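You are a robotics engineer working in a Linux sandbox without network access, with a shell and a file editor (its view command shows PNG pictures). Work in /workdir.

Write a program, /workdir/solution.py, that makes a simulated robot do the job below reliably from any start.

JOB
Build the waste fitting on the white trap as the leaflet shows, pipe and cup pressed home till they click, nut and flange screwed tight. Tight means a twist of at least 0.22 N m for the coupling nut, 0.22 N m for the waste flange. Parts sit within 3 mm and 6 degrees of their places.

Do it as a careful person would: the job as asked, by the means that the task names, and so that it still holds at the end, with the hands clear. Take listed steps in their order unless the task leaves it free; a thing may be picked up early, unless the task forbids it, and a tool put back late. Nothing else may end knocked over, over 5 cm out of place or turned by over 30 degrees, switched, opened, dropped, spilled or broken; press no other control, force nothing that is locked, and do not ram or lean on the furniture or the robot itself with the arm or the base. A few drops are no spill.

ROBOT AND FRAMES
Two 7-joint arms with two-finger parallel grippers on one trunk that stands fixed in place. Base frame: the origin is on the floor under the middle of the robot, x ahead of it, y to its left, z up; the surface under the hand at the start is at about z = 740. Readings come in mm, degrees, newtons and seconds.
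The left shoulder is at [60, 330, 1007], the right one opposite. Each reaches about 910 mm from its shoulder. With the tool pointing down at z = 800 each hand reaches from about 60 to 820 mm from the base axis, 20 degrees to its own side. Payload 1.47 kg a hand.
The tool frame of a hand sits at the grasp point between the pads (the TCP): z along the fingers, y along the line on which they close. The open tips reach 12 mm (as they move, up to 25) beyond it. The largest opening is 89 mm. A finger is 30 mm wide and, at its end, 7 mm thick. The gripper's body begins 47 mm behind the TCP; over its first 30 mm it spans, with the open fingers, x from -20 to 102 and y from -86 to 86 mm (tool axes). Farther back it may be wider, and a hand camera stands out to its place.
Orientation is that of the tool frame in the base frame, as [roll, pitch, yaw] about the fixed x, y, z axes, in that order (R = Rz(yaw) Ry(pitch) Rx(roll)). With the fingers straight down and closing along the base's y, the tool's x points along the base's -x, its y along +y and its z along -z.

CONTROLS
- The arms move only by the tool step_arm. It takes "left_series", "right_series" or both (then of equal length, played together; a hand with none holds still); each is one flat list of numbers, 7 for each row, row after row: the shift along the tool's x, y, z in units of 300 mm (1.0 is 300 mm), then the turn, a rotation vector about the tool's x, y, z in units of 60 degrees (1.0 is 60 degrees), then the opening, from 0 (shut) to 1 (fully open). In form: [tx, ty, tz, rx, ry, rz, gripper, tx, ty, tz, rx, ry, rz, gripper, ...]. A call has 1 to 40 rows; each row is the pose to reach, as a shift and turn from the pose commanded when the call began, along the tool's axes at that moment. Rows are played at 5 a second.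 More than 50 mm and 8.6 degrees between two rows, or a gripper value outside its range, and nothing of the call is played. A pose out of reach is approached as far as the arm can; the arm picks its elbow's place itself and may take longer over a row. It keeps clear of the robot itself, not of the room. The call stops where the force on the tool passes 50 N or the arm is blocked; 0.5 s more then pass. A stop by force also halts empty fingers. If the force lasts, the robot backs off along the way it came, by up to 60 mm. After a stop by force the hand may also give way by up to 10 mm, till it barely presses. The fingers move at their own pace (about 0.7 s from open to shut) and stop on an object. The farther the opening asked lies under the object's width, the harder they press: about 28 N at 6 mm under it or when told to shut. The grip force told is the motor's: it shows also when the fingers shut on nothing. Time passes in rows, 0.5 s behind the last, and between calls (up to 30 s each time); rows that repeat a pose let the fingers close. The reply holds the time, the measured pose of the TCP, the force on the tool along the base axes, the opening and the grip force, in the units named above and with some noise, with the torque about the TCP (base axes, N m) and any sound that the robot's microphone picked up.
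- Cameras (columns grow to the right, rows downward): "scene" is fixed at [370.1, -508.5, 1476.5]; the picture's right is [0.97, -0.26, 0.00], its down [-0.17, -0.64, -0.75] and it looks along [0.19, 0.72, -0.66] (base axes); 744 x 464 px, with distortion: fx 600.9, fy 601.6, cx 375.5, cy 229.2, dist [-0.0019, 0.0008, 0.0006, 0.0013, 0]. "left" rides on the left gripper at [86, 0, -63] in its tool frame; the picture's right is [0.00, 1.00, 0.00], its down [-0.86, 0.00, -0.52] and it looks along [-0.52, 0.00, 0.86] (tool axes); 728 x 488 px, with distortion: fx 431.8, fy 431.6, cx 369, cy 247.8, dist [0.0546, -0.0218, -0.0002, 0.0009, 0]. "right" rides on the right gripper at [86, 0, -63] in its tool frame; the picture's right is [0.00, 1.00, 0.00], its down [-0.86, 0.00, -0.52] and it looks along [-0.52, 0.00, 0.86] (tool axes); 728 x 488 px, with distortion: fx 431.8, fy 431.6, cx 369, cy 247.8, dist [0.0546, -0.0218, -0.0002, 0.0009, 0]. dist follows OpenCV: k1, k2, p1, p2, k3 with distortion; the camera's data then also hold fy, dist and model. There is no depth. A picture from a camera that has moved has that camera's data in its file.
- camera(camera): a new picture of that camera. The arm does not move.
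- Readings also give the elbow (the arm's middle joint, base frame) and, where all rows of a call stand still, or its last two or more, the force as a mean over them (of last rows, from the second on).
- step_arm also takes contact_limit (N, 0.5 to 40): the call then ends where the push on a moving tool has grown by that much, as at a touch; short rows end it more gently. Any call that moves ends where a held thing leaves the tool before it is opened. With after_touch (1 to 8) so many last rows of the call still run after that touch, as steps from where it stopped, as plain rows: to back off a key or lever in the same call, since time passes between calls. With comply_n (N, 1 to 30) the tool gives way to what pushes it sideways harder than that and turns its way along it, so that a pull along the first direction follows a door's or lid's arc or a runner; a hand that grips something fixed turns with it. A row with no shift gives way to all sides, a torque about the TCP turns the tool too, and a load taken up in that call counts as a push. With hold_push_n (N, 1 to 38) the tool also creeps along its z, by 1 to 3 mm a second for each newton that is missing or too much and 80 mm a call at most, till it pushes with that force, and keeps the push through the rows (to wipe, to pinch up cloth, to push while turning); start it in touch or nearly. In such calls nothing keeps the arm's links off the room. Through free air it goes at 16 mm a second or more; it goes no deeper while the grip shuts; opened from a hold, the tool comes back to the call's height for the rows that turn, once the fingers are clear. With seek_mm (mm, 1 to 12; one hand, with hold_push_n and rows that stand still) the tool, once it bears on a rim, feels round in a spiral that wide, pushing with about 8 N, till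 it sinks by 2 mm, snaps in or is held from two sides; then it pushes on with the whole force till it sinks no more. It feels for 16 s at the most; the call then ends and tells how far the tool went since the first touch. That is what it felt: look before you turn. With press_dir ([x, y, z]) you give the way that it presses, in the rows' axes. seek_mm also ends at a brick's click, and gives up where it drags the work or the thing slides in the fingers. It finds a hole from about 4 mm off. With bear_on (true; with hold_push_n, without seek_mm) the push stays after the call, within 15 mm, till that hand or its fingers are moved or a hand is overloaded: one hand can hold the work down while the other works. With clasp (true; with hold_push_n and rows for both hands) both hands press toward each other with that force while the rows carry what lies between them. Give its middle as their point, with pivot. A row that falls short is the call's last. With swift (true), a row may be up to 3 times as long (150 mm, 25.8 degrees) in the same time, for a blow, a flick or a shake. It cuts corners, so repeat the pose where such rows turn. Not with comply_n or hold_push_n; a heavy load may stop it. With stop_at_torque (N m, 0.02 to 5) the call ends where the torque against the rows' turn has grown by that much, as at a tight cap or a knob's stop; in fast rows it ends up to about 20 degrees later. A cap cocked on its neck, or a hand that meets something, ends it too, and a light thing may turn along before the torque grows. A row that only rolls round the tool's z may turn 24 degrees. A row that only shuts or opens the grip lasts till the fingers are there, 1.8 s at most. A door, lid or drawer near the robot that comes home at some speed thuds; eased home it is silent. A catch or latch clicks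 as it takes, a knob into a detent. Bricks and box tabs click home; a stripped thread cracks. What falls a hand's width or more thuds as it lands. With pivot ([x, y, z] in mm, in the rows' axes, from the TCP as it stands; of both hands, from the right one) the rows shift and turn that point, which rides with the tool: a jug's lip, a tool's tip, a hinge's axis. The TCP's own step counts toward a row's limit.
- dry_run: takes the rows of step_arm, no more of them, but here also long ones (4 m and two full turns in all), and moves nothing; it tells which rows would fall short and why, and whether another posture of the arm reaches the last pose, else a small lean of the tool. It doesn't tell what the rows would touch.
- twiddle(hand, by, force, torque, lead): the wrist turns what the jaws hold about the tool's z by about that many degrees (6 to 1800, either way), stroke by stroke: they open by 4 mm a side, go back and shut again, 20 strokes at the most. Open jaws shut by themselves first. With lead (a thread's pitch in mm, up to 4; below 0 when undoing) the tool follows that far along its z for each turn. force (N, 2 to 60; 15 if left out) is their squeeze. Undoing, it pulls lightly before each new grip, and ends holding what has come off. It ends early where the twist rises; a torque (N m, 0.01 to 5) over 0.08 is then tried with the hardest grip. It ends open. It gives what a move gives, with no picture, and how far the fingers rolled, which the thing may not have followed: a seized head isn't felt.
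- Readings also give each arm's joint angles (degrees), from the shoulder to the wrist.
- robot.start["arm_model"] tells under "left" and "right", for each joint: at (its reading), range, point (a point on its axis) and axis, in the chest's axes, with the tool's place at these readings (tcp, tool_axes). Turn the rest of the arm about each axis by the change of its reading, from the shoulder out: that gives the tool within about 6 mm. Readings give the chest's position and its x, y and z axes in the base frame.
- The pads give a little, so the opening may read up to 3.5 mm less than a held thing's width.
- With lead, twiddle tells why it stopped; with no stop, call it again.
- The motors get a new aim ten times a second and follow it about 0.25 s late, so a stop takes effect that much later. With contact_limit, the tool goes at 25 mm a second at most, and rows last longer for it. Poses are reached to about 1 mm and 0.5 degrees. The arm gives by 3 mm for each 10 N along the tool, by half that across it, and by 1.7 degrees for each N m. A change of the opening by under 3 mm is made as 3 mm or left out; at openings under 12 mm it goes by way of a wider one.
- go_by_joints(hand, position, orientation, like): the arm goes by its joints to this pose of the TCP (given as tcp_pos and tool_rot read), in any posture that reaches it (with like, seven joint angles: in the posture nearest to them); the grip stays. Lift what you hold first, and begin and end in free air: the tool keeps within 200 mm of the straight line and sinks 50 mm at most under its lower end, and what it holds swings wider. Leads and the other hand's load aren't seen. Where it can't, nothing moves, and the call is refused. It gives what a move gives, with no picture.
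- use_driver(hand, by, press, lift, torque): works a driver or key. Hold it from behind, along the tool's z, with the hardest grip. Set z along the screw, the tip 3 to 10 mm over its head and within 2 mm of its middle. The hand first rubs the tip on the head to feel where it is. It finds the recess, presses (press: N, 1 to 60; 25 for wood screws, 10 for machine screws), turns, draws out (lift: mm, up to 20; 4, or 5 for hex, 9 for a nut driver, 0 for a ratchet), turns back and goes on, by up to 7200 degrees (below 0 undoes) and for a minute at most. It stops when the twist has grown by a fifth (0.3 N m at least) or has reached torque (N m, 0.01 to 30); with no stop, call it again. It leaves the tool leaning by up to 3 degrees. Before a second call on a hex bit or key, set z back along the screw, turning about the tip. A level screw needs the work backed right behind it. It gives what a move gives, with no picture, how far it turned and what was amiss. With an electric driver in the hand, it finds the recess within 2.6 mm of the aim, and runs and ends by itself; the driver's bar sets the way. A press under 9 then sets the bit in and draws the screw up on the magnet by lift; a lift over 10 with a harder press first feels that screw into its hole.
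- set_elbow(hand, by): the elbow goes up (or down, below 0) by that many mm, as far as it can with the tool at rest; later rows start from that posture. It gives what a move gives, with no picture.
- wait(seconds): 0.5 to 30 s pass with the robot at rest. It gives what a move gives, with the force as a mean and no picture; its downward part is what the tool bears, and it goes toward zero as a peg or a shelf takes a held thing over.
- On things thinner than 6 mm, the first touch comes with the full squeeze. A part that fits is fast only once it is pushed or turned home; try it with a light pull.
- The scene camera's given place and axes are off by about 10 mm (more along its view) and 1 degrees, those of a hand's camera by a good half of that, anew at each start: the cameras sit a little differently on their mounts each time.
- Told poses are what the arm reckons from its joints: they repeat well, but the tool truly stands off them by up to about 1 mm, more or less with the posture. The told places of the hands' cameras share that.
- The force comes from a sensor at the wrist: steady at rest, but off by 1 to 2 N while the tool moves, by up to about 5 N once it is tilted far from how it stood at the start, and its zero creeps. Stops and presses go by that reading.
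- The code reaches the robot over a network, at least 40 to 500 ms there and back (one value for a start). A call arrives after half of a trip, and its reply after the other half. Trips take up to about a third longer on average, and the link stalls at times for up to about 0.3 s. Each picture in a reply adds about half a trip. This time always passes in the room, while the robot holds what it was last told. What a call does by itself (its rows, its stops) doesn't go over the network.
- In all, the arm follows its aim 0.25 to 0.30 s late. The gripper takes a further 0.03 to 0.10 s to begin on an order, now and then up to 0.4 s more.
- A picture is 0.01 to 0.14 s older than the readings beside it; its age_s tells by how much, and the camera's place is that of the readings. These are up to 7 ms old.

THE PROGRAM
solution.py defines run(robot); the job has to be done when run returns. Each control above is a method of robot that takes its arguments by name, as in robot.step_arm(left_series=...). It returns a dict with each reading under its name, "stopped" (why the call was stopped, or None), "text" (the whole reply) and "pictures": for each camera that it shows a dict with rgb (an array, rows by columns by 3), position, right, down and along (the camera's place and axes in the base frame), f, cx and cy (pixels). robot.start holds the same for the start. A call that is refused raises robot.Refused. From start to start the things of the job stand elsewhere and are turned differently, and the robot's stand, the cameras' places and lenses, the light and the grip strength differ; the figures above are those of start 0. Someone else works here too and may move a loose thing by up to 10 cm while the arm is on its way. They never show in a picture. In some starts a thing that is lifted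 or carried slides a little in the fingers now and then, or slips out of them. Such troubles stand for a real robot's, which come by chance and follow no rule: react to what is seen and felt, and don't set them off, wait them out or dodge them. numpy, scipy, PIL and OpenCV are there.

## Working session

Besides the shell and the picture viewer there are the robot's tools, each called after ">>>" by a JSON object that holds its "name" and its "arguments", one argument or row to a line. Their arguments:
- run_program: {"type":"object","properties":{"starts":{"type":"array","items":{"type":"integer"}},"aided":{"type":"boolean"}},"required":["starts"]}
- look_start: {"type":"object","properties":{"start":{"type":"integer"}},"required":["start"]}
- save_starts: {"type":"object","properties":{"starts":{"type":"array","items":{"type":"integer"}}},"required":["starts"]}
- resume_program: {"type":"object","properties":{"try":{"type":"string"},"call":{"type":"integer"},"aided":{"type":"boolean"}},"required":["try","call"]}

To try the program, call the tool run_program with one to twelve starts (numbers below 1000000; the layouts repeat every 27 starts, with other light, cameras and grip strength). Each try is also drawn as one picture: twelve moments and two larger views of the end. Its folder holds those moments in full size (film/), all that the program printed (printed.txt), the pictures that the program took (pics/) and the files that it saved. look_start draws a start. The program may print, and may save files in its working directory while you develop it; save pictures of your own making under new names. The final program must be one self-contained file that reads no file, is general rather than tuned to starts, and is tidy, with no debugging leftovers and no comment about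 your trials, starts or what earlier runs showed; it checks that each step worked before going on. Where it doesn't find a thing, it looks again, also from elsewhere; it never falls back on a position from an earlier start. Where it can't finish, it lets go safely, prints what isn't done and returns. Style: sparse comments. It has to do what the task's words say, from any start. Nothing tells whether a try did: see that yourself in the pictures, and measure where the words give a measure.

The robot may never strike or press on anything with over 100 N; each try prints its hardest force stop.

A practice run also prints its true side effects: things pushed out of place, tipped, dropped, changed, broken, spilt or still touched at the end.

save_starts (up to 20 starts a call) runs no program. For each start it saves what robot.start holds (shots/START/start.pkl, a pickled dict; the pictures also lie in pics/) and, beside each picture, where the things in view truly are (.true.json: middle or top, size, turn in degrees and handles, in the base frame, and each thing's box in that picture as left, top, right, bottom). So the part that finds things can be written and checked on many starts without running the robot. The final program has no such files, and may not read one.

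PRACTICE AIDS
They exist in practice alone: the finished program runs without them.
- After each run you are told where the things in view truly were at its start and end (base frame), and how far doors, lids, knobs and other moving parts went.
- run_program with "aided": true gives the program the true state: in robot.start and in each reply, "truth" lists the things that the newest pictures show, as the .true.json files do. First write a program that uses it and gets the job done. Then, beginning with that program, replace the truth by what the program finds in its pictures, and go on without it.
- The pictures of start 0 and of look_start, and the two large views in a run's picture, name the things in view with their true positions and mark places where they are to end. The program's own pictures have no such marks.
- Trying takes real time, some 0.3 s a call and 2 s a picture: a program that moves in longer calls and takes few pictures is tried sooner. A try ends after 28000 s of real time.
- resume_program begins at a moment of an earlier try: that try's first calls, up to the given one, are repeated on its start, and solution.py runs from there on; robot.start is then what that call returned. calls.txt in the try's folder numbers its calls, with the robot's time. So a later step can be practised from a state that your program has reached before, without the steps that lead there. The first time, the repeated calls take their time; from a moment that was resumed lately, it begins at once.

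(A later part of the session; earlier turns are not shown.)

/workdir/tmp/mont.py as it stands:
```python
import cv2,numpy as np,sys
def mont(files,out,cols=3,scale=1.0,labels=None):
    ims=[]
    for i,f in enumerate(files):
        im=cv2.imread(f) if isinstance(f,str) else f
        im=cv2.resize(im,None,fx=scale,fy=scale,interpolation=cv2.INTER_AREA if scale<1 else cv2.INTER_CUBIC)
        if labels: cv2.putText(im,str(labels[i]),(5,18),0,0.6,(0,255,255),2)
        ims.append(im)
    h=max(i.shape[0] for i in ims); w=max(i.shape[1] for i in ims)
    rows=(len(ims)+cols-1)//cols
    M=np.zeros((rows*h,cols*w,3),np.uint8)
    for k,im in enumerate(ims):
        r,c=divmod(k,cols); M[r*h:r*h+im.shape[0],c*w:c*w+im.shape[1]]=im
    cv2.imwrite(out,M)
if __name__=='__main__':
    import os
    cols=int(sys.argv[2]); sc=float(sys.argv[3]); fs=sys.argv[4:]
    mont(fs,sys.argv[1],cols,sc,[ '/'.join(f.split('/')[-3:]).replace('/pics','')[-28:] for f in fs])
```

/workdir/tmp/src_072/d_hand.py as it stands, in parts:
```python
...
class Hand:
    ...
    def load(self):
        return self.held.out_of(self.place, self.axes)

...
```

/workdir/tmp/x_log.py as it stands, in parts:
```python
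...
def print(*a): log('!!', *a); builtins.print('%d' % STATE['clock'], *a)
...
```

>>> {"name": "run_program", "arguments": {
  "starts": [195,196,197,198,199,200,201,202,203,204,205,215],
  "aided": true
}}

```text
start 195: the program ran to its end; ended at 848 s after 381 calls; force stops 0; side effects: none; picture: runs/074_start195/film.png
truly, at the start (base frame, mm): pipe seal middle [716.0, -51.0, 744.0], turned 52.0 degrees; waste gasket middle [575.0, -80.0, 744.0], turned -101.0 degrees; basin plug middle [451.0, -112.0, 755.0], turned -9.0 degrees; tail pipe middle [713.0, 179.0, 756.0], turned 156.0 degrees; coupling nut middle [604.0, 192.0, 751.0], turned 103.0 degrees; waste cup middle [443.0, 58.0, 762.0], turned 125.0 degrees; waste flange middle [583.0, -224.0, 754.0], turned -5.0 degrees
truly, at the end (base frame, mm): waste gasket middle [600.0, 49.0, 908.0], turned -87.0 degrees; basin plug middle [600.0, 50.0, 916.0], turned 7.0 degrees; tail pipe middle [600.0, 50.0, 842.0], turned 35.0 degrees; coupling nut middle [600.0, 50.0, 833.0], turned 82.0 degrees; waste cup middle [600.0, 50.0, 886.0], turned 116.0 degrees; waste flange middle [600.0, 50.0, 906.0], turned 32.0 degrees
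109 pipe: it is no longer where it was
847 the waste fitting is built

start 196: the program ran to its end; ended at 681 s after 368 calls; force stops 0; side effects: none; picture: runs/074_start196/film.png
truly, at the start (base frame, mm): pipe seal middle [538.0, -33.0, 744.0], turned 121.0 degrees; waste gasket middle [443.0, 113.0, 744.0], turned 151.0 degrees; basin plug middle [552.0, -147.0, 755.0], turned -155.0 degrees; tail pipe middle [526.0, 138.0, 756.0], turned 55.0 degrees; coupling nut middle [499.0, 380.0, 751.0], turned 77.0 degrees; waste cup middle [529.0, -239.0, 762.0], turned 150.0 degrees; waste flange middle [680.0, -66.0, 754.0], turned -9.0 degrees
truly, at the end (base frame, mm): waste gasket middle [601.0, 100.0, 908.0], turned 162.0 degrees; basin plug middle [600.0, 100.0, 916.0], turned -140.0 degrees; tail pipe middle [600.0, 100.0, 842.0], turned 97.0 degrees; coupling nut middle [600.0, 100.0, 833.0], turned 45.0 degrees; waste cup middle [600.0, 100.0, 886.0], turned 178.0 degrees; waste flange middle [600.0, 100.0, 906.0], turned -3.0 degrees
97 pipe: it is no longer where it was
681 the waste fitting is built

start 197: the program ran to its end; ended at 805 s after 374 calls; force stops 0; side effects: none; picture: runs/074_start197/film.png
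truly, at the start (base frame, mm): pipe seal middle [680.0, -43.0, 744.0], turned -177.0 degrees; waste gasket middle [401.0, -64.0, 744.0], turned 22.0 degrees; basin plug middle [478.0, 103.0, 755.0], turned 108.0 degrees; tail pipe middle [668.0, 343.0, 756.0], turned 76.0 degrees; coupling nut middle [572.0, 280.0, 751.0], turned 167.0 degrees; waste cup middle [368.0, 38.0, 762.0], turned -33.0 degrees; waste flange middle [795.0, -257.0, 754.0], turned -97.0 degrees
truly, at the end (base frame, mm): waste gasket middle [601.0, 50.0, 908.0], turned 39.0 degrees; tail pipe middle [600.0, 50.0, 842.0], turned -105.0 degrees; coupling nut middle [600.0, 50.0, 833.0], turned 135.0 degrees; waste cup middle [600.0, 50.0, 886.0], turned -21.0 degrees
804 the waste fitting is built

start 198: the program ran to its end; ended at 809 s after 409 calls; force stops 0; side effects: none; picture: runs/074_start198/film.png
truly, at the start (base frame, mm): pipe seal middle [565.0, 356.0, 744.0], turned 87.0 degrees; waste gasket middle [700.0, -106.0, 744.0], turned -52.0 degrees; basin plug middle [490.0, 125.0, 755.0], turned 58.0 degrees; tail pipe middle [720.0, 298.0, 756.0], turned -120.0 degrees; coupling nut middle [688.0, 451.0, 751.0], turned 95.0 degrees; waste cup middle [728.0, -8.0, 762.0], turned -27.0 degrees; waste flange middle [609.0, -40.0, 754.0], turned 107.0 degrees
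truly, at the end (base frame, mm): waste gasket middle [601.0, 150.0, 908.0], turned -15.0 degrees; basin plug middle [600.0, 151.0, 916.0], turned 61.0 degrees; tail pipe middle [600.0, 150.0, 842.0], turned -136.0 degrees; coupling nut middle [600.0, 150.0, 833.0], turned 59.0 degrees; waste cup middle [600.0, 150.0, 886.0], turned -10.0 degrees; waste flange middle [600.0, 150.0, 906.0], turned 95.0 degrees
142 pipe: it slipped out of the fingers
571 gasket: it slipped out of the fingers
809 the waste fitting is built

start 199: the program ran to its end; ended at 920 s after 396 calls; force stops 0; side effects: none; picture: runs/074_start199/film.png
truly, at the start (base frame, mm): pipe seal middle [613.0, 443.0, 744.0], turned 115.0 degrees; waste gasket middle [623.0, -76.0, 744.0], turned -166.0 degrees; basin plug middle [725.0, -64.0, 755.0], turned 31.0 degrees; tail pipe middle [541.0, 328.0, 756.0], turned 62.0 degrees; coupling nut middle [688.0, 320.0, 751.0], turned -110.0 degrees; waste cup middle [519.0, 218.0, 762.0], turned 122.0 degrees; waste flange middle [663.0, -201.0, 754.0], turned 2.0 degrees
truly, at the end (base frame, mm): waste gasket middle [601.0, 100.0, 908.0], turned -142.0 degrees; basin plug middle [600.0, 100.0, 916.0], turned 58.0 degrees; tail pipe middle [600.0, 100.0, 842.0], turned 43.0 degrees; coupling nut middle [600.0, 100.0, 833.0], turned -151.0 degrees; waste cup middle [600.0, 100.0, 886.0], turned 122.0 degrees; waste flange middle [600.0, 100.0, 906.0], turned 37.0 degrees
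228 seal: it is no longer where it was
920 the waste fitting is built

start 200: the program ran to its end; ended at 793 s after 349 calls; force stops 0; side effects: none; picture: runs/074_start200/film.png
truly, at the start (base frame, mm): pipe seal middle [523.0, 154.0, 744.0], turned 135.0 degrees; waste gasket middle [475.0, -94.0, 744.0], turned 37.0 degrees; basin plug middle [624.0, -326.0, 755.0], turned -119.0 degrees; tail pipe middle [469.0, 24.0, 756.0], turned -129.0 degrees; coupling nut middle [560.0, 249.0, 751.0], turned -132.0 degrees; waste cup middle [664.0, 74.0, 762.0], turned 165.0 degrees; waste flange middle [706.0, -259.0, 754.0], turned -68.0 degrees
truly, at the end (base frame, mm): waste gasket middle [600.0, -50.0, 908.0], turned 46.0 degrees; basin plug middle [600.0, -50.0, 916.0], turned -93.0 degrees; tail pipe middle [600.0, -50.0, 842.0], turned 51.0 degrees; coupling nut middle [600.0, -50.0, 833.0], turned -158.0 degrees; waste cup middle [600.0, -50.0, 886.0], turned 161.0 degrees; waste flange middle [600.0, -50.0, 906.0], turned -91.0 degrees
792 the waste fitting is built

start 201: the program ran to its end; ended at 691 s after 374 calls; force stops 0; side effects: none; picture: runs/074_start201/film.png
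truly, at the start (base frame, mm): pipe seal middle [685.0, 281.0, 744.0], turned 79.0 degrees; waste gasket middle [561.0, -95.0, 744.0], turned 105.0 degrees; basin plug middle [643.0, -42.0, 755.0], turned -70.0 degrees; tail pipe middle [538.0, 141.0, 756.0], turned 142.0 degrees; coupling nut middle [754.0, 262.0, 751.0], turned -166.0 degrees; waste cup middle [555.0, 251.0, 762.0], turned 152.0 degrees; waste flange middle [442.0, -75.0, 754.0], turned -75.0 degrees
truly, at the end (base frame, mm): waste gasket middle [650.0, 100.0, 908.0], turned 129.0 degrees; basin plug middle [650.0, 100.0, 916.0], turned -71.0 degrees; tail pipe middle [650.0, 100.0, 842.0], turned 135.0 degrees; coupling nut middle [650.0, 100.0, 833.0], turned 138.0 degrees; waste cup middle [650.0, 100.0, 886.0], turned 149.0 degrees; waste flange middle [650.0, 100.0, 906.0], turned -60.0 degrees
156 seal: it is no longer where it was
627 plug: it slipped out of the fingers
691 the waste fitting is built

start 202: the program ran to its end; ended at 790 s after 417 calls; force stops 0; side effects: none; picture: runs/074_start202/film.png
truly, at the start (base frame, mm): pipe seal middle [455.0, 342.0, 744.0], turned 70.0 degrees; waste gasket middle [519.0, -9.0, 744.0], turned -168.0 degrees; basin plug middle [577.0, -182.0, 755.0], turned 87.0 degrees; tail pipe middle [757.0, 410.0, 756.0], turned -56.0 degrees; coupling nut middle [677.0, 300.0, 751.0], turned -116.0 degrees; waste cup middle [563.0, 245.0, 762.0], turned 139.0 degrees; waste flange middle [672.0, -42.0, 754.0], turned 155.0 degrees
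truly, at the end (base frame, mm): waste gasket middle [600.0, 99.0, 908.0], turned -145.0 degrees; basin plug middle [600.0, 100.0, 916.0], turned 117.0 degrees; tail pipe middle [600.0, 100.0, 842.0], turned 67.0 degrees; coupling nut middle [600.0, 100.0, 833.0], turned -146.0 degrees; waste cup middle [600.0, 100.0, 886.0], turned 131.0 degrees; waste flange middle [600.0, 100.0, 906.0], turned 153.0 degrees
105 pipe: it slipped out of the fingers
725 plug: it slipped out of the fingers
789 the waste fitting is built

start 203: the program ran to its end; ended at 786 s after 333 calls; force stops 0; side effects: none; picture: runs/074_start203/film.png
truly, at the start (base frame, mm): pipe seal middle [496.0, 194.0, 744.0], turned 169.0 degrees; waste gasket middle [693.0, 47.0, 744.0], turned 70.0 degrees; basin plug middle [751.0, -102.0, 755.0], turned -120.0 degrees; tail pipe middle [416.0, 197.0, 756.0], turned -91.0 degrees; coupling nut middle [482.0, 81.0, 751.0], turned 17.0 degrees; waste cup middle [638.0, -98.0, 762.0], turned -113.0 degrees; waste flange middle [587.0, -215.0, 754.0], turned -28.0 degrees
truly, at the end (base frame, mm): waste gasket middle [601.0, 150.0, 908.0], turned 84.0 degrees; basin plug middle [600.0, 150.0, 916.0], turned -91.0 degrees; tail pipe middle [600.0, 150.0, 842.0], turned 152.0 degrees; coupling nut middle [600.0, 150.0, 833.0], turned 15.0 degrees; waste cup middle [600.0, 150.0, 886.0], turned -102.0 degrees; waste flange middle [600.0, 150.0, 906.0], turned -16.0 degrees
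785 the waste fitting is built

start 204: the program ran to its end; ended at 823 s after 438 calls; force stops 0; side effects: none; picture: runs/074_start204/film.png
truly, at the start (base frame, mm): pipe seal middle [552.0, -9.0, 744.0], turned -93.0 degrees; waste gasket middle [634.0, -167.0, 744.0], turned 172.0 degrees; basin plug middle [673.0, -285.0, 755.0], turned 38.0 degrees; tail pipe middle [747.0, 221.0, 756.0], turned -139.0 degrees; coupling nut middle [550.0, -82.0, 751.0], turned -116.0 degrees; waste cup middle [684.0, 138.0, 762.0], turned -172.0 degrees; waste flange middle [439.0, -32.0, 754.0], turned -65.0 degrees
truly, at the end (base frame, mm): waste gasket middle [650.0, 0.0, 908.0], turned -152.0 degrees; basin plug middle [650.0, 0.0, 916.0], turned 72.0 degrees; tail pipe middle [650.0, 0.0, 842.0], turned 74.0 degrees; coupling nut middle [650.0, 0.0, 833.0], turned -95.0 degrees; waste cup middle [650.0, 0.0, 886.0], turned 178.0 degrees; waste flange middle [650.0, 0.0, 906.0], turned -56.0 degrees
178 seal: it slipped out of the fingers
822 the waste fitting is built

start 205: the program ran to its end; ended at 962 s after 442 calls; force stops 0; side effects: none; picture: runs/074_start205/film.png
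truly, at the start (base frame, mm): pipe seal middle [547.0, 158.0, 744.0], turned 41.0 degrees; waste gasket middle [449.0, 133.0, 744.0], turned 42.0 degrees; basin plug middle [644.0, -276.0, 755.0], turned 136.0 degrees; tail pipe middle [359.0, 85.0, 756.0], turned 4.0 degrees; coupling nut middle [557.0, 263.0, 751.0], turned 122.0 degrees; waste cup middle [593.0, -173.0, 762.0], turned 167.0 degrees; waste flange middle [499.0, -25.0, 754.0], turned 41.0 degrees
truly, at the end (base frame, mm): waste gasket middle [601.0, 50.0, 908.0], turned -176.0 degrees; basin plug middle [600.0, 50.0, 916.0], turned 173.0 degrees; tail pipe middle [600.0, 50.0, 842.0], turned -60.0 degrees; coupling nut middle [600.0, 50.0, 833.0], turned 107.0 degrees; waste cup middle [600.0, 50.0, 886.0], turned -180.0 degrees; waste flange middle [600.0, 50.0, 906.0], turned 58.0 degrees
570 gasket: it slipped out of the fingers
628 gasket: it slipped out of the fingers
962 the waste fitting is built

start 215: the program ran to its end; ended at 741 s after 356 calls; force stops 0; side effects: none; picture: runs/074_start215/film.png
truly, at the start (base frame, mm): pipe seal middle [801.0, 234.0, 744.0], turned -97.0 degrees; waste gasket middle [640.0, 189.0, 744.0], turned 169.0 degrees; basin plug middle [722.0, -92.0, 755.0], turned 14.0 degrees; tail pipe middle [727.0, 100.0, 756.0], turned -43.0 degrees; coupling nut middle [463.0, -12.0, 751.0], turned -135.0 degrees; waste cup middle [531.0, -310.0, 762.0], turned 139.0 degrees; waste flange middle [672.0, -196.0, 754.0], turned -118.0 degrees
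truly, at the end (base frame, mm): waste gasket middle [601.0, 50.0, 908.0], turned 165.0 degrees; basin plug middle [600.0, 49.0, 916.0], turned 12.0 degrees; tail pipe middle [600.0, 50.0, 842.0], turned -104.0 degrees; coupling nut middle [600.0, 50.0, 833.0], turned -160.0 degrees; waste cup middle [600.0, 50.0, 886.0], turned 176.0 degrees; waste flange middle [600.0, 50.0, 906.0], turned -128.0 degrees
740 the waste fitting is built
```

```bash
cd /workdir; python3 tmp/summ.py 074 | grep -v "pipe lay"
```

```text
074_start195 pi 28N 64.1 se 13N 92.5 nu N 81.7 cu 28N 123.5 ga 13N 162.9 fl N 151.7 pl N 159.3
074_start196 pi 20N 64.9 se 13N 92.3 nu N 81.7 cu 20N 123.9 ga 13N 163.5 fl N 152.3 pl 6N 158.5
074_start197 pi 28N 64.5 se 19N 94.2 nu N 81.3 cu 20N 123.6 ga 13N 163.8 fl N 151.7 pl 6N 159.7
074_start198 pi 28N 65.2 se 16N 93.1 nu N 82.3 cu 28N 123.6 ga 13N 163.2 fl N 151.9 pl 6N 159.4
      565 gasket lay
074_start199 pi 28N 63.9 se 13N 91.7 nu N 81.2 cu 28N 123.3 ga 13N 163.2 fl 6N 151.2 pl 6N 159.0
074_start200 pi 20N 63.8 se 16N 90.9 nu N 80.9 cu 20N 123.6 ga 13N 163.0 fl 6N 151.7 pl 6N 160.6
      118 pipe load [-14.4   0.5  14.4] turn 28.1 [0.16, 0.7] w 31.2 err [ 1.2  0.5 -0.3] tilt 62/61
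074_start201 pi 28N 63.8 se 16N 90.4 nu N 81.0 cu 28N 123.4 ga 16N 163.4 fl 6N 151.3 pl 6N 158.2
074_start202 pi 20N 64.8 se 19N 93.2 nu N 80.9 cu 20N 123.5 ga 16N 163.2 fl N 151.9 pl 6N 160.4
      197 pipe ['the left tool went since the first touch: [-0.3, 0.1, -0.2]']
      197 pipe seek
074_start203 pi 28N 64.3 se 13N 93.0 nu N 82.0 cu 20N 123.6 ga 13N 163.9 fl N 152.0 pl N 159.1
074_start204 pi 20N 64.1 se 25N 93.5 nu 6N 80.8 cu 28N 123.6 ga 13N 163.3 fl N 151.6 pl 6N 159.3
074_start205 pi 28N 64.6 se 13N 91.0 nu N 81.4 cu 28N 123.4 ga 13N 163.6 fl 6N 151.9 pl 6N 159.2
      109 pipe load [-7.  -0.4  6.9] turn 7.8 [0.43, 0.89] w 31.2 err [-0.3 -0.3  0.1] tilt 82/82
074_start215 pi 20N 63.6 se 13N 93.9 nu N 81.5 cu 28N 123.4 ga 13N 163.1 fl N 151.5 pl 6N 158.9
```

```bash
cd /workdir; sed -n '/state pipe/,/state seal/p' runs/074_start202/log.txt | cut -c1-190; grep -h "stack" runs/074_start197/log.txt | tail -3; sed -n '/state seal/,/state nut/p' runs/074_start204/log.txt | cut -c1-150
```

```text
  69 state pipe after call 36
  69 == pipe
  69 take left [739.8 393.1 769.2] [43. 45.  0.] effort 186
  88   repose [ 27. -31. -34. 132. -17.  75.   2.]
 102   shut w 31.6 low corner 1.8 [ 2.2 -0.1 -0.9]
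 103   load [ 0.4 -0.4  0.4] turn 0.6 [0.82, 0.82] w 31.6 err [0.2 0.9 0.7] tilt 90/90
 105   >> ['heard: thud', 'stopped in row 4 (left hand): the held thing left the tool']
 105 !! pipe: it slipped out of the fingers
 114   repose [ -6.  29.  37.  90. -18.  67.  12.]
 119   perched 0.36 [  4.8  -2.9 103.4] err [-129.1 -297.9   87.7] tilt 159/90
 119   stack None 0.4 
 128 loose pipe(734,395,t90 b-141) nut(676,299) gasket(519,-8) seal(455,341) flange(672,-41) cup(562,245) plug(577,-180)
 133   confirm True turned 0 [0.69, 0.0] err [-0.2  0.   0.1] tilt 90/90
 133 == pipe
 133 take left [714.6 379.2 768.9] [40. 45.  0.] effort 186
 143   shut w 31.6 low corner 0.5 [ 2.4  0.2 -1.1]
 145   load [-0.7 -0.7  0.6] turn 0.6 [0.85, 0.49] w 31.6 err [ 0.2  0.6 -0.3] tilt 90/90
 147   repose [ 54.  33. -60. 111.  -8.  18.  53.]
 153   load [0.3 0.4 0.5] turn 0.8 [0.71, 0.73] w 31.6 err [-0.5 -0.7  2.1] tilt 1/1
 159   load [-1.1  1.1 -0. ] turn 0.4 [0.73, 0.46] w 31.6 err [ 0.2 -0.9  1.4] tilt 1/1
 165   push 6  tips [ -2.8  -2.9 122.9] w 31.6 [-1.3  0.2  1.5]
 166   load [-0.3 -0.8  0.2] turn 0.6 [0.81, 0.57] w 31.6 err [-0.6 -1.1  2.2] tilt 0/1
 168   load [ 0.  -0.1 -0.3] turn 0.2 [0.71, 0.7] w 31.6 err [-1.  -1.7  1.5] tilt 0/1
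 170   load [0.  0.  0.1] turn 0.1 [0.74, 0.73] w 31.6 err [-0.5 -1.1  2. ] tilt 0/1
 177   push 6  tips [ -2.8  -3.2 125.3] w 31.6 [-1.   0.5  1.1]
 179   load [-0.1 -0.1 -0.2] turn 0.1 [0.81, 0.81] w 31.6 err [-0.4 -1.2  2. ] tilt 0/1
 197   >> ['the left tool went since the first touch: [-0.3, 0.1, -0.2]']
 197   push 8 {'seek_mm': 4} tips [ -2.3  -3.9 112.5] w 31.6 [-1.9  2.5 10.2]
 198   let go l [609.1 109.  870. ] [ 49. -45.   0.] w31.6 F[0.5 1.2 2.2] [-1.3 -1.7 69.3]
 206   stack [-0.3  0.1 66.1] 0.7 err [-0.8  0.1 -1. ] tilt 1/0
 210   gauge 21 -> 20.8 asked 21.0
 220   push 12  tips [  1.1  -1.1 140.5] w 21.2 [-1.1  1.2 12.1]
 222   >> ['heard: snap']
 222   push 20  tips [  0.   -0.4 139.5] w 21.2 [ 1.2  0.  18.7]
 229   stack [-0.3  0.4 64.8] 0.68 err [-0.6  0.3 -1.3] tilt 1/0
 229 state seal after call 124
 675   stack [ -0.3  -0.3 157.7] 0.84 err [-0.6 -0.6 -0.7] tilt 0/0
 761   stack [ -0.3  -0.4 151.7] 0.86 err [-0.6 -0.6 -0.7] tilt 0/0
 799   stack [ -0.9  -0.7 159.7] 0.88 err [-1.2 -0.8 -1.2] tilt 1/0
 159 state seal after call 82
 159 == seal
 159 take left [540.4 -16.5 769. ] [-60.  -0.   0.] effort 10
 172   touch True low corner 0.2 [-0.3  0.5  0.3]
 175   shut w 11.6 low corner 5.0 [-0.3  0.3  2.1]
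 176   load [-0.2  0.1 -0.3] turn 0.6 [0.74, 0.74] w 11.6 err [0.1 0.6 0.5] tilt 1/0
 178   >> ['heard: thud', 'stopped in row 5 (left hand): the held thing left the tool']
 178 !! seal: it slipped out of the fingers
 188   stack None 0.28 
 200 loose gasket(634,-165) flange(438,-31) nut(547,-85) cup(683,137) plug(673,-283)
 209 loose gasket(634,-165) cup(683,139) flange(438,-30) nut(547,-85) plug(674,-284)
 240 loose gasket(635,-169) flange(438,-31) cup(683,136) nut(548,-85) plug(674,-284) seal(588,-104)
 240 == seal
 240 take left [ 600.6 -111.4  769. ] [-120.   -0.    0.] effort 40
 249   repose [ 31. -32. -37. 131. -19.  76.   3.]
 264   touch True low corner 0.5 [0.  0.4 0.6]
 267   shut w 11.6 low corner 4.5 [ 0.1  0.5 -0.2]
 269   load [-0.1 -0.1 -0.1] turn 0.8 [0.74, 0.74] w 11.6 err [-0.3 -0.1 -0.3] tilt 1/180
 273   load [0.1 0.3 0.2] turn 0.1 [0.82, 0.82] w 11.6 err [-0.3 -0.1  0.4] tilt 0/179
 279   load [-0.3 -0.3  0. ] turn 0.1 [0.82, 0.82] w 11.6 err [ 0.1 -0.3 -0. ] tilt 0/179
 286   let go l [653.3  12.9 906.5] [-19.   1.  -0.] w11.6 F[0.  0.4 0.5] [ -1.1   0.2 137. ]
 288   push 9  tips [  4.9  12.6 139.1] w 11.6 [-0.9  1.8  9.4]
 291   push 2.5  tips [  4.9  13.2 138.9] w 14.9 [0.  1.  2.9]
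 302   stack [ -0.3  -0.1 134.5] 0.87 err [-0.4  0.5 -0.1] tilt 0/179
 307   gauge 28 -> 27.7 asked 28.0
 315   push 13  tips [ -0.1  -0.3 142.7] w 28.1 [-0.7  1.2 11. ]
 317   push 16  tips [  0.3  -0.1 140.9] w 28.1 [ 0.3  0.5 14. ]
 318   push 16  tips [  0.3  -0.1 140.1] w 28.1 [-0.8  1.1 16. ]
 325   gauge 33.8 -> 33.7 asked 33.8
 332   push 16  tips [  0.8  -0.7 140. ] w 34.3 [-3.2  1.6 13.8]
 333   push 16  tips [  0.8  -0.7 139.9] w 34.3 [-0.5  0.7 15.1]
 335   push 19  tips [  0.8  -0.6 137.9] w 34.3 [-0.4  0.3 16.7]
 336   push 19  tips [  0.9  -0.6 137.8] w 34.6 [ 0.2  0.8 18.3]
 343   gauge 34.199999999999996 -> 34.3 asked 34.2
 345   push 22  tips [  0.8  -0.1 136.2] w 32.7 [-1.8  1.5 17.1]
 347   push 22  tips [  0.8  -0.2 136. ] w 33.3 [-1.7  1.1 20.9]
 348   >> ['stopped in row 4 (left hand): the held thing left the tool']
 351   gauge 34.599999999999994 -> 34.3 asked 34.6
 353   push 25  tips [  0.3  -0.1 134.9] w 36.0 [-3.   2.2 20.1]
 354   push 25  tips [ -0.4   0.8 126.7] w 35.3 [-0.4  0.4 15.6]
 355   >> ['stopped in row 4 (left hand): the held thing left the tool']
 359   gauge 32.7 -> 32.3 asked 32.7
 361   push 25  tips [  0.2   0.3 113.7] w 33.3 [-0.6  0.4 16.1]
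 363   push 25  tips [ -0.    0.4 100. ] w 34.0 [-1.   0.9 22.3]
 365   push 25  tips [ 0.   0.4 99.9] w 34.0 [-0.9  0.6 24.4]
 366   >> ['stopped in row 4 (left hand): the held thing left the tool']
 371   stack [ 0.8 -0.4 93.5] 0.79 err [ 0.6 -0.8  1.9] tilt 1/180
 371 state nut after call 224
```

```bash
cd /workdir; cat src/b_view.py; sed -n 200,280p src/c_bench.py
```

```text
# ---------------------------------------------------------------- pictures

class View:
    """One picture with its camera; mount is the camera's offset from its told place (mm, degrees)."""

    def __init__(self, picture, mount=np.zeros(6), hand=None):
        self.image = cv2.GaussianBlur(np.asarray(picture["rgb"], np.float32), (0, 0), 0.7)
        self.size = np.array(self.image.shape[1::-1])
        self.focal = np.array([picture["f"], picture.get("fy", picture["f"])], float)
        self.centre = np.array([picture["cx"], picture["cy"]], float)
        self.dist = np.array(picture.get("dist", np.zeros(5)), float)
        u, _, v = np.linalg.svd(np.array([picture["right"], picture["down"], picture["along"]], float).T)
        self.told = np.array(picture["position"], float), u @ v
        self.hand, self.palette = hand, None
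        self.remount(mount)
        dx, dy = (cv2.Sobel(self.image, cv2.CV_32F, *order) / 8 for order in ((1, 0), (0, 1)))
        self.tensor = np.dstack([(dx * dx).sum(2), 2 * (dx * dy).sum(2), (dy * dy).sum(2)])
        self.noise = float(np.sqrt(np.median(self.tensor[..., 0]))) + 0.3

    def remount(self, mount):
        place, axes = self.told
        self.eye, self.axes = place + axes @ mount[:3], axes @ turn(mount[3:])
        return self

    def pixels(self, points):
        q = (points - self.eye) @ self.axes
        depth = np.maximum(q[..., 2], 1.0)
        x, y = np.clip(q[..., 0] / depth, -1.4, 1.4), np.clip(q[..., 1] / depth, -1.4, 1.4)
        k1, k2, p1, p2, k3 = self.dist
        r = x * x + y * y
        gain = 1 + r * (k1 + r * (k2 + r * k3))
        bent = np.stack([x * gain + 2 * p1 * x * y + p2 * (r + 2 * x * x),
                         y * gain + 2 * p2 * x * y + p1 * (r + 2 * y * y)], -1)
        return bent * self.focal + self.centre

    def on_level(self, pixels, z):
        """Where the rays through these pixels meet the level z."""
        flat = (np.asarray(pixels, float).reshape(-1, 1, 2) - self.centre) / self.focal
        rays = np.c_[cv2.undistortPoints(flat, np.eye(3), self.dist)[:, 0], np.ones(len(flat))] @ self.axes.T
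        return self.eye + rays * ((z - self.eye[2]) / np.minimum(rays[:, 2], -0.05))[:, None]

    def shows(self, points, others=()):
        """Which points are inside the picture and behind neither the fingers nor the other things."""
        pixels = self.pixels(points)
        shown = ((pixels > 4) & (pixels < self.size - 5)).all(1)
        for other in others:
            shown &= ~other.shape.hides(other.own(points), other.own(self.eye))
        if self.hand is not None:
            place, axes, opening = self.hand
            start, end = (points - place) @ axes, (self.eye - place) @ axes
            for side in (1, -1):
                box = np.array([[-16.5, side * (opening / 2 + 0.3), -60],
                                [16.5, side * (opening / 2 + 15), tip_reach(opening) + 1.5]])
                cuts = (box[:, None] - start) / (end - start + 1e-9)
                shown &= np.maximum(cuts.min(0).max(1), 0) > cuts.max(0).min(1)
        return shown

    def colours(self, pixels):
        pixels = np.asarray(pixels, np.float32)
        rows = pixels.reshape(len(pixels), -1, 2)
        found = cv2.remap(self.image, rows, None, cv2.INTER_LINEAR, borderMode=cv2.BORDER_REPLICATE)
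        return found.reshape(pixels.shape[:-1] + (3,))

    def outline(self, thing, others=()):
        """The thing's edge points that show, in its own frame, with their tangents and signs."""
        eye = thing.own(self.eye)
        points, tangents, signs = thing.shape.edges(eye)
        shown = ~thing.shape.hides(points, eye) & self.shows(thing.world(points), others)
        return points[shown], tangents[shown], signs[shown]

    def normals(self, thing, points, tangents):
        pixels = self.pixels(thing.world(points))
        along = unit(self.pixels(thing.world(points + 0.1 * tangents)) - pixels)
        return pixels, along[:, ::-1] * [-1, 1]

    def nearest_edges(self, pixels, normals, signs, reach):
        """For each pixel: how far along its normal the likeliest edge lies, and how clear that is (0 to 1)."""
        steps = np.arange(-reach - 1, reach + 1.01, 0.5)
        line = pixels[:, None] + normals[:, None] * steps[:, None]
        aside = (normals[:, ::-1] * [1.3, -1.3])[:, None]
        profile = (self.colours(line) + self.colours(line + aside) + self.colours(line - aside)) / 3
        change = profile[:, 2:] - profile[:, :-2]
        slope = np.linalg.norm(change, axis=2) * (change.sum(2) * signs[:, None] >= 0)
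        before, here, after = slope[:, :-2], slope[:, 1:-1], slope[:, 2:]
        merit = np.sqrt(here) * ((here >= before) & (here > after)) * np.exp(-(steps[2:-2] / reach) ** 2)
        best = np.arange(len(pixels)), merit.argmax(1)
        bend = np.minimum(before[best] - 2 * here[best] + after[best], -1e-6)
        offset = steps[2:-2][best[1]] + np.clip(0.25 * (before[best] - after[best]) / bend, -0.5, 0.5)
        return offset, np.clip(here[best] / self.noise / 3 - 0.5, 0, 1) * (merit[best] > 0)

    def slide(self, thing, shifts, others=()):
        """Tries the thing at these shifts; gives it where its outline fits best, and the fit (0 to 1)."""
        points, tangents, _ = self.outline(thing, others)
        if len(points) < 25:
            return thing, 0.0
        every = max(1, len(points) // 110)
        points, tangents = points[::every], tangents[::every]
        nx, ny = self.normals(thing, points, tangents)[1].T
        at = np.clip(self.pixels(thing.world(points) + shifts[:, None]) + 0.5, 0, self.size - 1).astype(int)
        tensor = self.tensor[at[..., 1], at[..., 0]]
        across = tensor[..., 0] * nx * nx + tensor[..., 1] * nx * ny + tensor[..., 2] * ny * ny
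        total = tensor[..., 0] + tensor[..., 2]
        fits = ((2 * across - total) / (total + (4 * self.noise) ** 2)).mean(1)
        return thing.moved(shifts[fits.argmax()]), float(fits.max())

    def fit(self, thing, slack, basis=np.eye(3), others=(), reaches=(4, 3, 2, 2)):
        """Draws the thing onto the picture's edges. slack: how far it may shift (mm) and turn (degrees)
        along and about the basis. Gives it with the share of its outline that was found."""
        slack, total = np.asarray(slack, float), np.zeros(6)
        support = 0.0
        for reach in reaches:
            points, tangents, signs = self.outline(thing, others)
            if len(points) < 25:
                return thing, 0.0
            pixels, normals = self.normals(thing, points, tangents)
            offset, clear = self.nearest_edges(pixels, normals, signs, reach)
            world = thing.world(points)
            pull = np.stack([((self.pixels(world + 0.1 * e) - pixels) * normals).sum(1) * 10 for e in np.eye(3)], 1)
            rates = np.c_[pull @ basis, np.radians(np.cross(world - thing.middle, pull)) @ basis] * slack
            step = np.zeros(6)
            for _ in range(5):
                weight = 0.3 * clear / (1 + ((offset - rates @ step) / (0.3 * reach)) ** 2)
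                step = np.linalg.solve(rates.T * weight @ rates + np.eye(6), rates.T @ (weight * offset) - total)
            total += step
            thing = thing.moved(basis @ (step * slack)[:3], turn(basis @ (step * slack)[3:]))
            support = float(np.mean(clear * np.exp(-((offset - rates @ step) / 1.2) ** 2)))
        return thing, support

    def locate(self, thing):
        """Fits a thing whose place is known only as well as the camera's."""
        gaze = unit(thing.middle - self.eye)
        shifts = lattice(1.5, 24, 24, basis=swing(UP, gaze))
        rough = best_first(self.slide(thing.moved(farther * gaze), shifts) for farther in range(-20, 21, 4))
        return best_first(self.fit(guess, [10, 10, 10, 1, 1, 3], reaches=(6, 5, 4, 3, 2, 2))
                          for guess, _ in rough[:3])[0]


def best_first(fits):
    return sorted(fits, key=lambda fit: -fit[1])


def lattice(step, *spans, basis=np.eye(3)):
    """Shifts on a grid, up to the spans either way along the basis."""
    lines = [np.arange(-(span // step), span // step + 1) * step for span in spans]
    return np.stack(np.meshgrid(*lines), -1).reshape(-1, len(spans)) @ basis[:, :len(spans)].T


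def calibrate(views, trap):
    """Finds a hand camera's mount and the trap's pose from several views of the trap."""
    def placed(x):
        return trap.moved(x[6:9], turn(UP * x[9]))

    def match(view, seen, reach):
        points, tangents, signs = view.outline(seen)
        pixels, normals = view.normals(seen, points, tangents)
        offset, clear = view.nearest_edges(pixels, normals, signs, reach)
        good = clear > 0.4
        return view, points[good], (pixels + normals * offset[:, None])[good], normals[good]

    def misfit(x):
        return np.concatenate([((view.remount(x[:6]).pixels(placed(x).world(points)) - pixels) * normals).sum(1)
                               for view, points, pixels, normals in matches])

    def refined(x, spreads):
        prior = np.diag(np.array([6, 6, 6, 0.5, 0.5, 0.5, 50, 50, 1, 20]) ** -2.0)
        for spread in spreads:
            errors = misfit(x)
            rates = np.stack([(misfit(x + 0.01 * e) - errors) * 100 for e in np.eye(10)], 1)
            weighted = rates.T * (0.1 / (1 + (errors / spread) ** 2))
            x = x - np.linalg.solve(weighted @ rates + prior, weighted @ errors + prior @ x)
        return x

    found = [view.remount(np.zeros(6)).locate(trap) for view in views]
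    matches = [match(view, seen, 2) for view, (seen, support) in zip(views, found) if support > 0.35]
    if len(matches) < 3:
        raise Trouble("the trap does not show clearly")
    x = refined(np.zeros(10), (50, 10, 3, 1))
    for reach in (3, 2):
        matches = [match(view.remount(x[:6]), placed(x), reach) for view in views]
        x = refined(x, (1, 0.7))
    if np.median(np.abs(misfit(x))) > 0.9:
        raise Trouble("the views of the trap disagree")
    return x[:6], placed(x)

                       for toward in range(0, 360, 45) for spin in ((-12, 0, 12) if guess.lying else (0,))]
            rough = best_first(view.slide(pose, shifts, others) for pose in [guess, *leaning])
            fits = [view.fit(pose, [5, 5, 3, 6, 6, 8], others=others, reaches=(7, 6, 5, 4, 3, 2, 2))
                    for pose, _ in rough[:4]]
            thing, support = best_first([(thing, support), *fits])[0]
        return thing, support * likeness(view, name, thing, others) if support > 0.25 else 0.0

    def either_way(self, view, name, thing, propped=False):
        """The better sighting of the part: as it lies, or end for end."""
        tilt = angle_between(thing.axis, UP)
        reverse = resting(name, self.ground(thing.middle), tilt if thing.lying else 180 - tilt, bearing(-thing.axis))
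        return best_first(self.sight(view, name, guess, 12, self.fixed(), propped) for guess in (thing, reverse))[0]

    def perched(self, views, name, top):
        """The part as it lies askew on top of the stack, with a score: its fit in the worst of the views."""
        upright, others = Thing(SHAPES[name], top - 6 * UP), self.fixed()
        tilts = [(0, 0), (180, 0), *product((15, 30, 45, 70, 100, 130, 160), range(0, 360, 30))]
        found = [(None, 0.0)]
        for view in views:
            gaze = unit(upright.middle - view.eye)
            shifts = np.vstack([lattice(1, 13, 13, basis=swing(UP, gaze)) + ahead * gaze for ahead in (-14, 0, 14)])
            rough = best_first(view.slide(upright.moved(0, turn(heading(toward) * tilt)), shifts, others)
                               for tilt, toward in tilts)
            for guess, _ in rough[:12]:
                thing = view.fit(guess, [5, 5, 8, 8, 8, 8], others=others, reaches=(8, 7, 6, 5, 4, 3, 2, 2))[0]
                fits = [each.fit(thing, [1, 1, 1, 1, 1, 1], others=others)[1] for each in views]
                sunk = len(view.outline(thing, others)[0]) < 0.6 * len(view.outline(thing)[0])
                if not sunk and colour_suits(view, name, thing, thing.world(thing.shape.top)):
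                    found.append((thing, min(fits)))
        return best_first(found)[0]

    def seeds(self, view):
        found = []
        for patch in patches(view, palette(view).things, self.table + 15, self.fixed()):
            if self.leaflet:
                patch = patch[self.from_leaflet(patch - 15 * UP) > 6]
            while 20 < len(patch) < 1500:
                middle = (patch.min(0) + patch.max(0)) / 2
                if np.ptp(patch, axis=0).max() > 95:
                    middle = patch[np.linalg.norm(patch - patch[0], axis=1) < 55].mean(0)
                found.append(self.ground(middle))
                rest = patch[np.linalg.norm(patch - middle, axis=1) > 44]
                patch = rest if len(rest) < len(patch) else rest[:0]
        return found

    def sightings(self, view, names, upset):
        """Every (score, name, thing) that the view offers; the upset parts are tried in all poses."""
        found, others = [], self.fixed()
        for seed in self.seeds(view):
            for name in names:
                poses = [(0, 0)] * (name in upset or name != "pipe")
                if name in upset and name not in ("seal", "gasket"):
                    poses.append((180, 0))
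                if name in upset or name == "pipe":
                    poses += [(SIDE_TILT[name], toward) for toward in range(0, 360, 15)]
                rough = best_first(view.slide(resting(name, seed, *pose), lattice(2, 12, 12) if pose[0] % 180
                                              else lattice(1.5, 18, 18), others) for pose in poses)
                fits = [self.sight(view, name, guess, 3, others) for guess, fit in rough[:4] if fit > 0.15]
                fits += [self.either_way(view, name, thing)
                         for thing, score in best_first(fits)[:1] if thing.lying and score > 0.25]
                found += [(score, name, thing) for thing, score in fits if score > 0.25]
        return found

    def update(self, views, upset=()):
        """Finds the loose parts anew in these views; those out of view stay where they were last seen."""
        names = [name for name in SHAPES if name not in self.built]
        found = [sighting for view in views for sighting in self.sightings(view, names, upset)]
        for name, thing in self.loose.items():
            if not any(view.shows(thing.world(thing.shape.points), self.fixed()).mean() > 0.9 for view in views):
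                found.append((0.55, name, thing))
        spots = []
        for score, name, thing in sorted(found, key=lambda sighting: -sighting[0]):
            near = [best for middle, best in spots if np.linalg.norm((middle - thing.middle)[:2]) < 26]
            if near:
                near[0].setdefault(name, (score, thing))
            else:
                spots.append((thing.middle, {name: (score, thing)}))
        scores = np.array([[best.get(name, [0])[0] for name in names] for _, best in spots]).reshape(-1, len(names))
        self.loose = {names[k]: spots[spot][1][names[k]][1]
                      for spot, k in zip(*linear_sum_assignment(-scores ** 2)) if scores[spot, k] > 0.4}
        self.last_seen.update((name, thing.middle) for name, thing in self.loose.items())
```

```bash
cd /workdir; ls tmp/*.png | head -80 | tr '\n' ' '
```

```text
tmp/last3.png tmp/m.png tmp/m1.png tmp/pal27.png tmp/pal28.png tmp/pal29.png tmp/pal30.png tmp/pal31.png tmp/pal32.png tmp/pal33.png tmp/pal34.png tmp/pal35.png tmp/pal36.png tmp/pal37.png tmp/pal38.png tmp/v.png 
```

```bash
cd /workdir; cat tmp/at.py; ls runs/074_start204/pics | head -20 | tr '\n' ' '; grep -c . runs/074_start204/calls.txt; grep camera runs/074_start204/calls.txt | awk '$2>170 && $2<305 {printf "%s:%s ",$1,$2}'; python3 - <<'E'
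import json,glob
for p in sorted(glob.glob('/workdir/shots/15/pics/*.true.json'))[:1]:
    d=json.load(open(p)); 
    for t in (d if isinstance(d,list) else d.get('things',d)): print(t)
E
```

```text
"""at.py out cols x0,y0,x1,y1 scale run:time ...  montage of the pictures taken nearest to these times"""
import sys,glob,cv2; sys.path.insert(0,'/workdir/tmp')
from mont import mont
def pic(run,t):
    d=glob.glob('/workdir/runs/'+run)[0]
    fs=[f for f in sorted(glob.glob(d+'/pics/*.png')) if not f.split('/')[-1].startswith('000')]
    calls=[float(l.split()[1]) for l in open(d+'/calls.txt') if 'camera' in l]
    calls=calls[-len(fs):] if len(calls)>len(fs) else calls
    k=min(range(len(calls)),key=lambda k:abs(calls[k]-t)); return fs[k],calls[k]
if __name__=='__main__':
    x0,y0,x1,y1=map(int,sys.argv[3].split(',')); ims=[];lab=[]
    for a in sys.argv[5:]:
        r,t=a.split(':'); f,tt=pic(r,float(t)); ims.append(cv2.imread(f)[y0:y1,x0:x1]); lab.append('%s %.0f %s'%(r[-6:],tt,f.split('/')[-1][:5]))
    mont(ims,sys.argv[1],int(sys.argv[2]),float(sys.argv[4]),lab)
000_left.json 000_left.png 000_right.json 000_right.png 000_scene.json 000_scene.png 005_left.json 005_left.png 007_left.json 007_left.png 010_left.json 010_left.png 012_left.json 012_left.png 016_right.json 016_right.png 018_right.json 018_right.png 021_right.json 021_right.png 438
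96:176.9 102:185.8 104:188.9 107:200.3 109:204.4 111:209.3 114:217.2 116:219.4 118:221.8 120:223.8 123:228.3 125:231.1 127:234.3 129:237.1 134:256.8 136:259.2 145:269.2 147:273.7 154:279.1 170:302.7 {'name': 'pipe seal', 'centre': [552.0, -9.0, 744.0], 'size': [39.0, 39.0, 8.0], 'yaw': -93.0, 'tilt': 0, 'foot_top_z': [740.0, 748.0]}
{'name': 'waste gasket', 'centre': [634.0, -167.0, 744.0], 'size': [55.0, 55.0, 9.0], 'yaw': 172.0, 'tilt': 0, 'foot_top_z': [740.0, 749.0]}
{'name': 'basin plug', 'centre': [673.0, -285.0, 755.0], 'size': [40.0, 40.0, 31.0], 'yaw': 38.0, 'tilt': 0, 'foot_top_z': [740.0, 771.0]}
{'name': 'tail pipe', 'centre': [747.0, 221.0, 756.0], 'size': [31.0, 31.0, 72.0], 'yaw': -139.0, 'tilt': 90, 'foot_top_z': [740.0, 771.0], 'box': [49, 389, 83, 418]}
{'name': 'coupling nut', 'centre': [550.0, -82.0, 751.0], 'size': [49.0, 49.0, 22.0], 'yaw': -116.0, 'tilt': 0, 'foot_top_z': [740.0, 762.0]}
{'name': 'waste cup', 'centre': [684.0, 138.0, 762.0], 'size': [54.0, 54.0, 45.0], 'yaw': -172.0, 'tilt': 0, 'foot_top_z': [740.0, 785.0], 'box': [-10, 345, 25, 402]}
{'name': 'waste flange', 'centre': [439.0, -32.0, 754.0], 'size': [58.0, 58.0, 28.0], 'yaw': -65.0, 'tilt': 0, 'foot_top_z': [740.0, 768.0]}
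```

```bash
cd /workdir/tmp; python3 at.py m.png 2 230,130,560,380 1.9 074_start204:176.9 074_start204:269.2 074_start204:302.7 074_start203:190; python3 - <<'E'
import glob,json,cv2,numpy as np
best=[]
for f in glob.glob('/workdir/runs/07[2-4]_*/pics/0[01]*_[lr]*.png'):
    im=cv2.imread(f).astype(int); w=((im.min(2)>130)&(np.ptp(im,axis=2)<25)).mean()
    r=((im[...,2]-im[...,1]>50)).sum()
    best.append((w*min(r,300),f))
best.sort(reverse=True); print(best[:3])
cv2.imwrite('v.png',cv2.resize(cv2.imread(best[0][1]),None,fx=1.8,fy=1.8,interpolation=cv2.INTER_CUBIC))
E
```

```text
[(np.float64(77.31883894793731), '/workdir/runs/074_start205/pics/010_left.png'), (np.float64(60.86572239236174), '/workdir/runs/073_start191/pics/010_left.png'), (np.float64(59.322926049360476), '/workdir/runs/072_start178/pics/010_left.png')]
```

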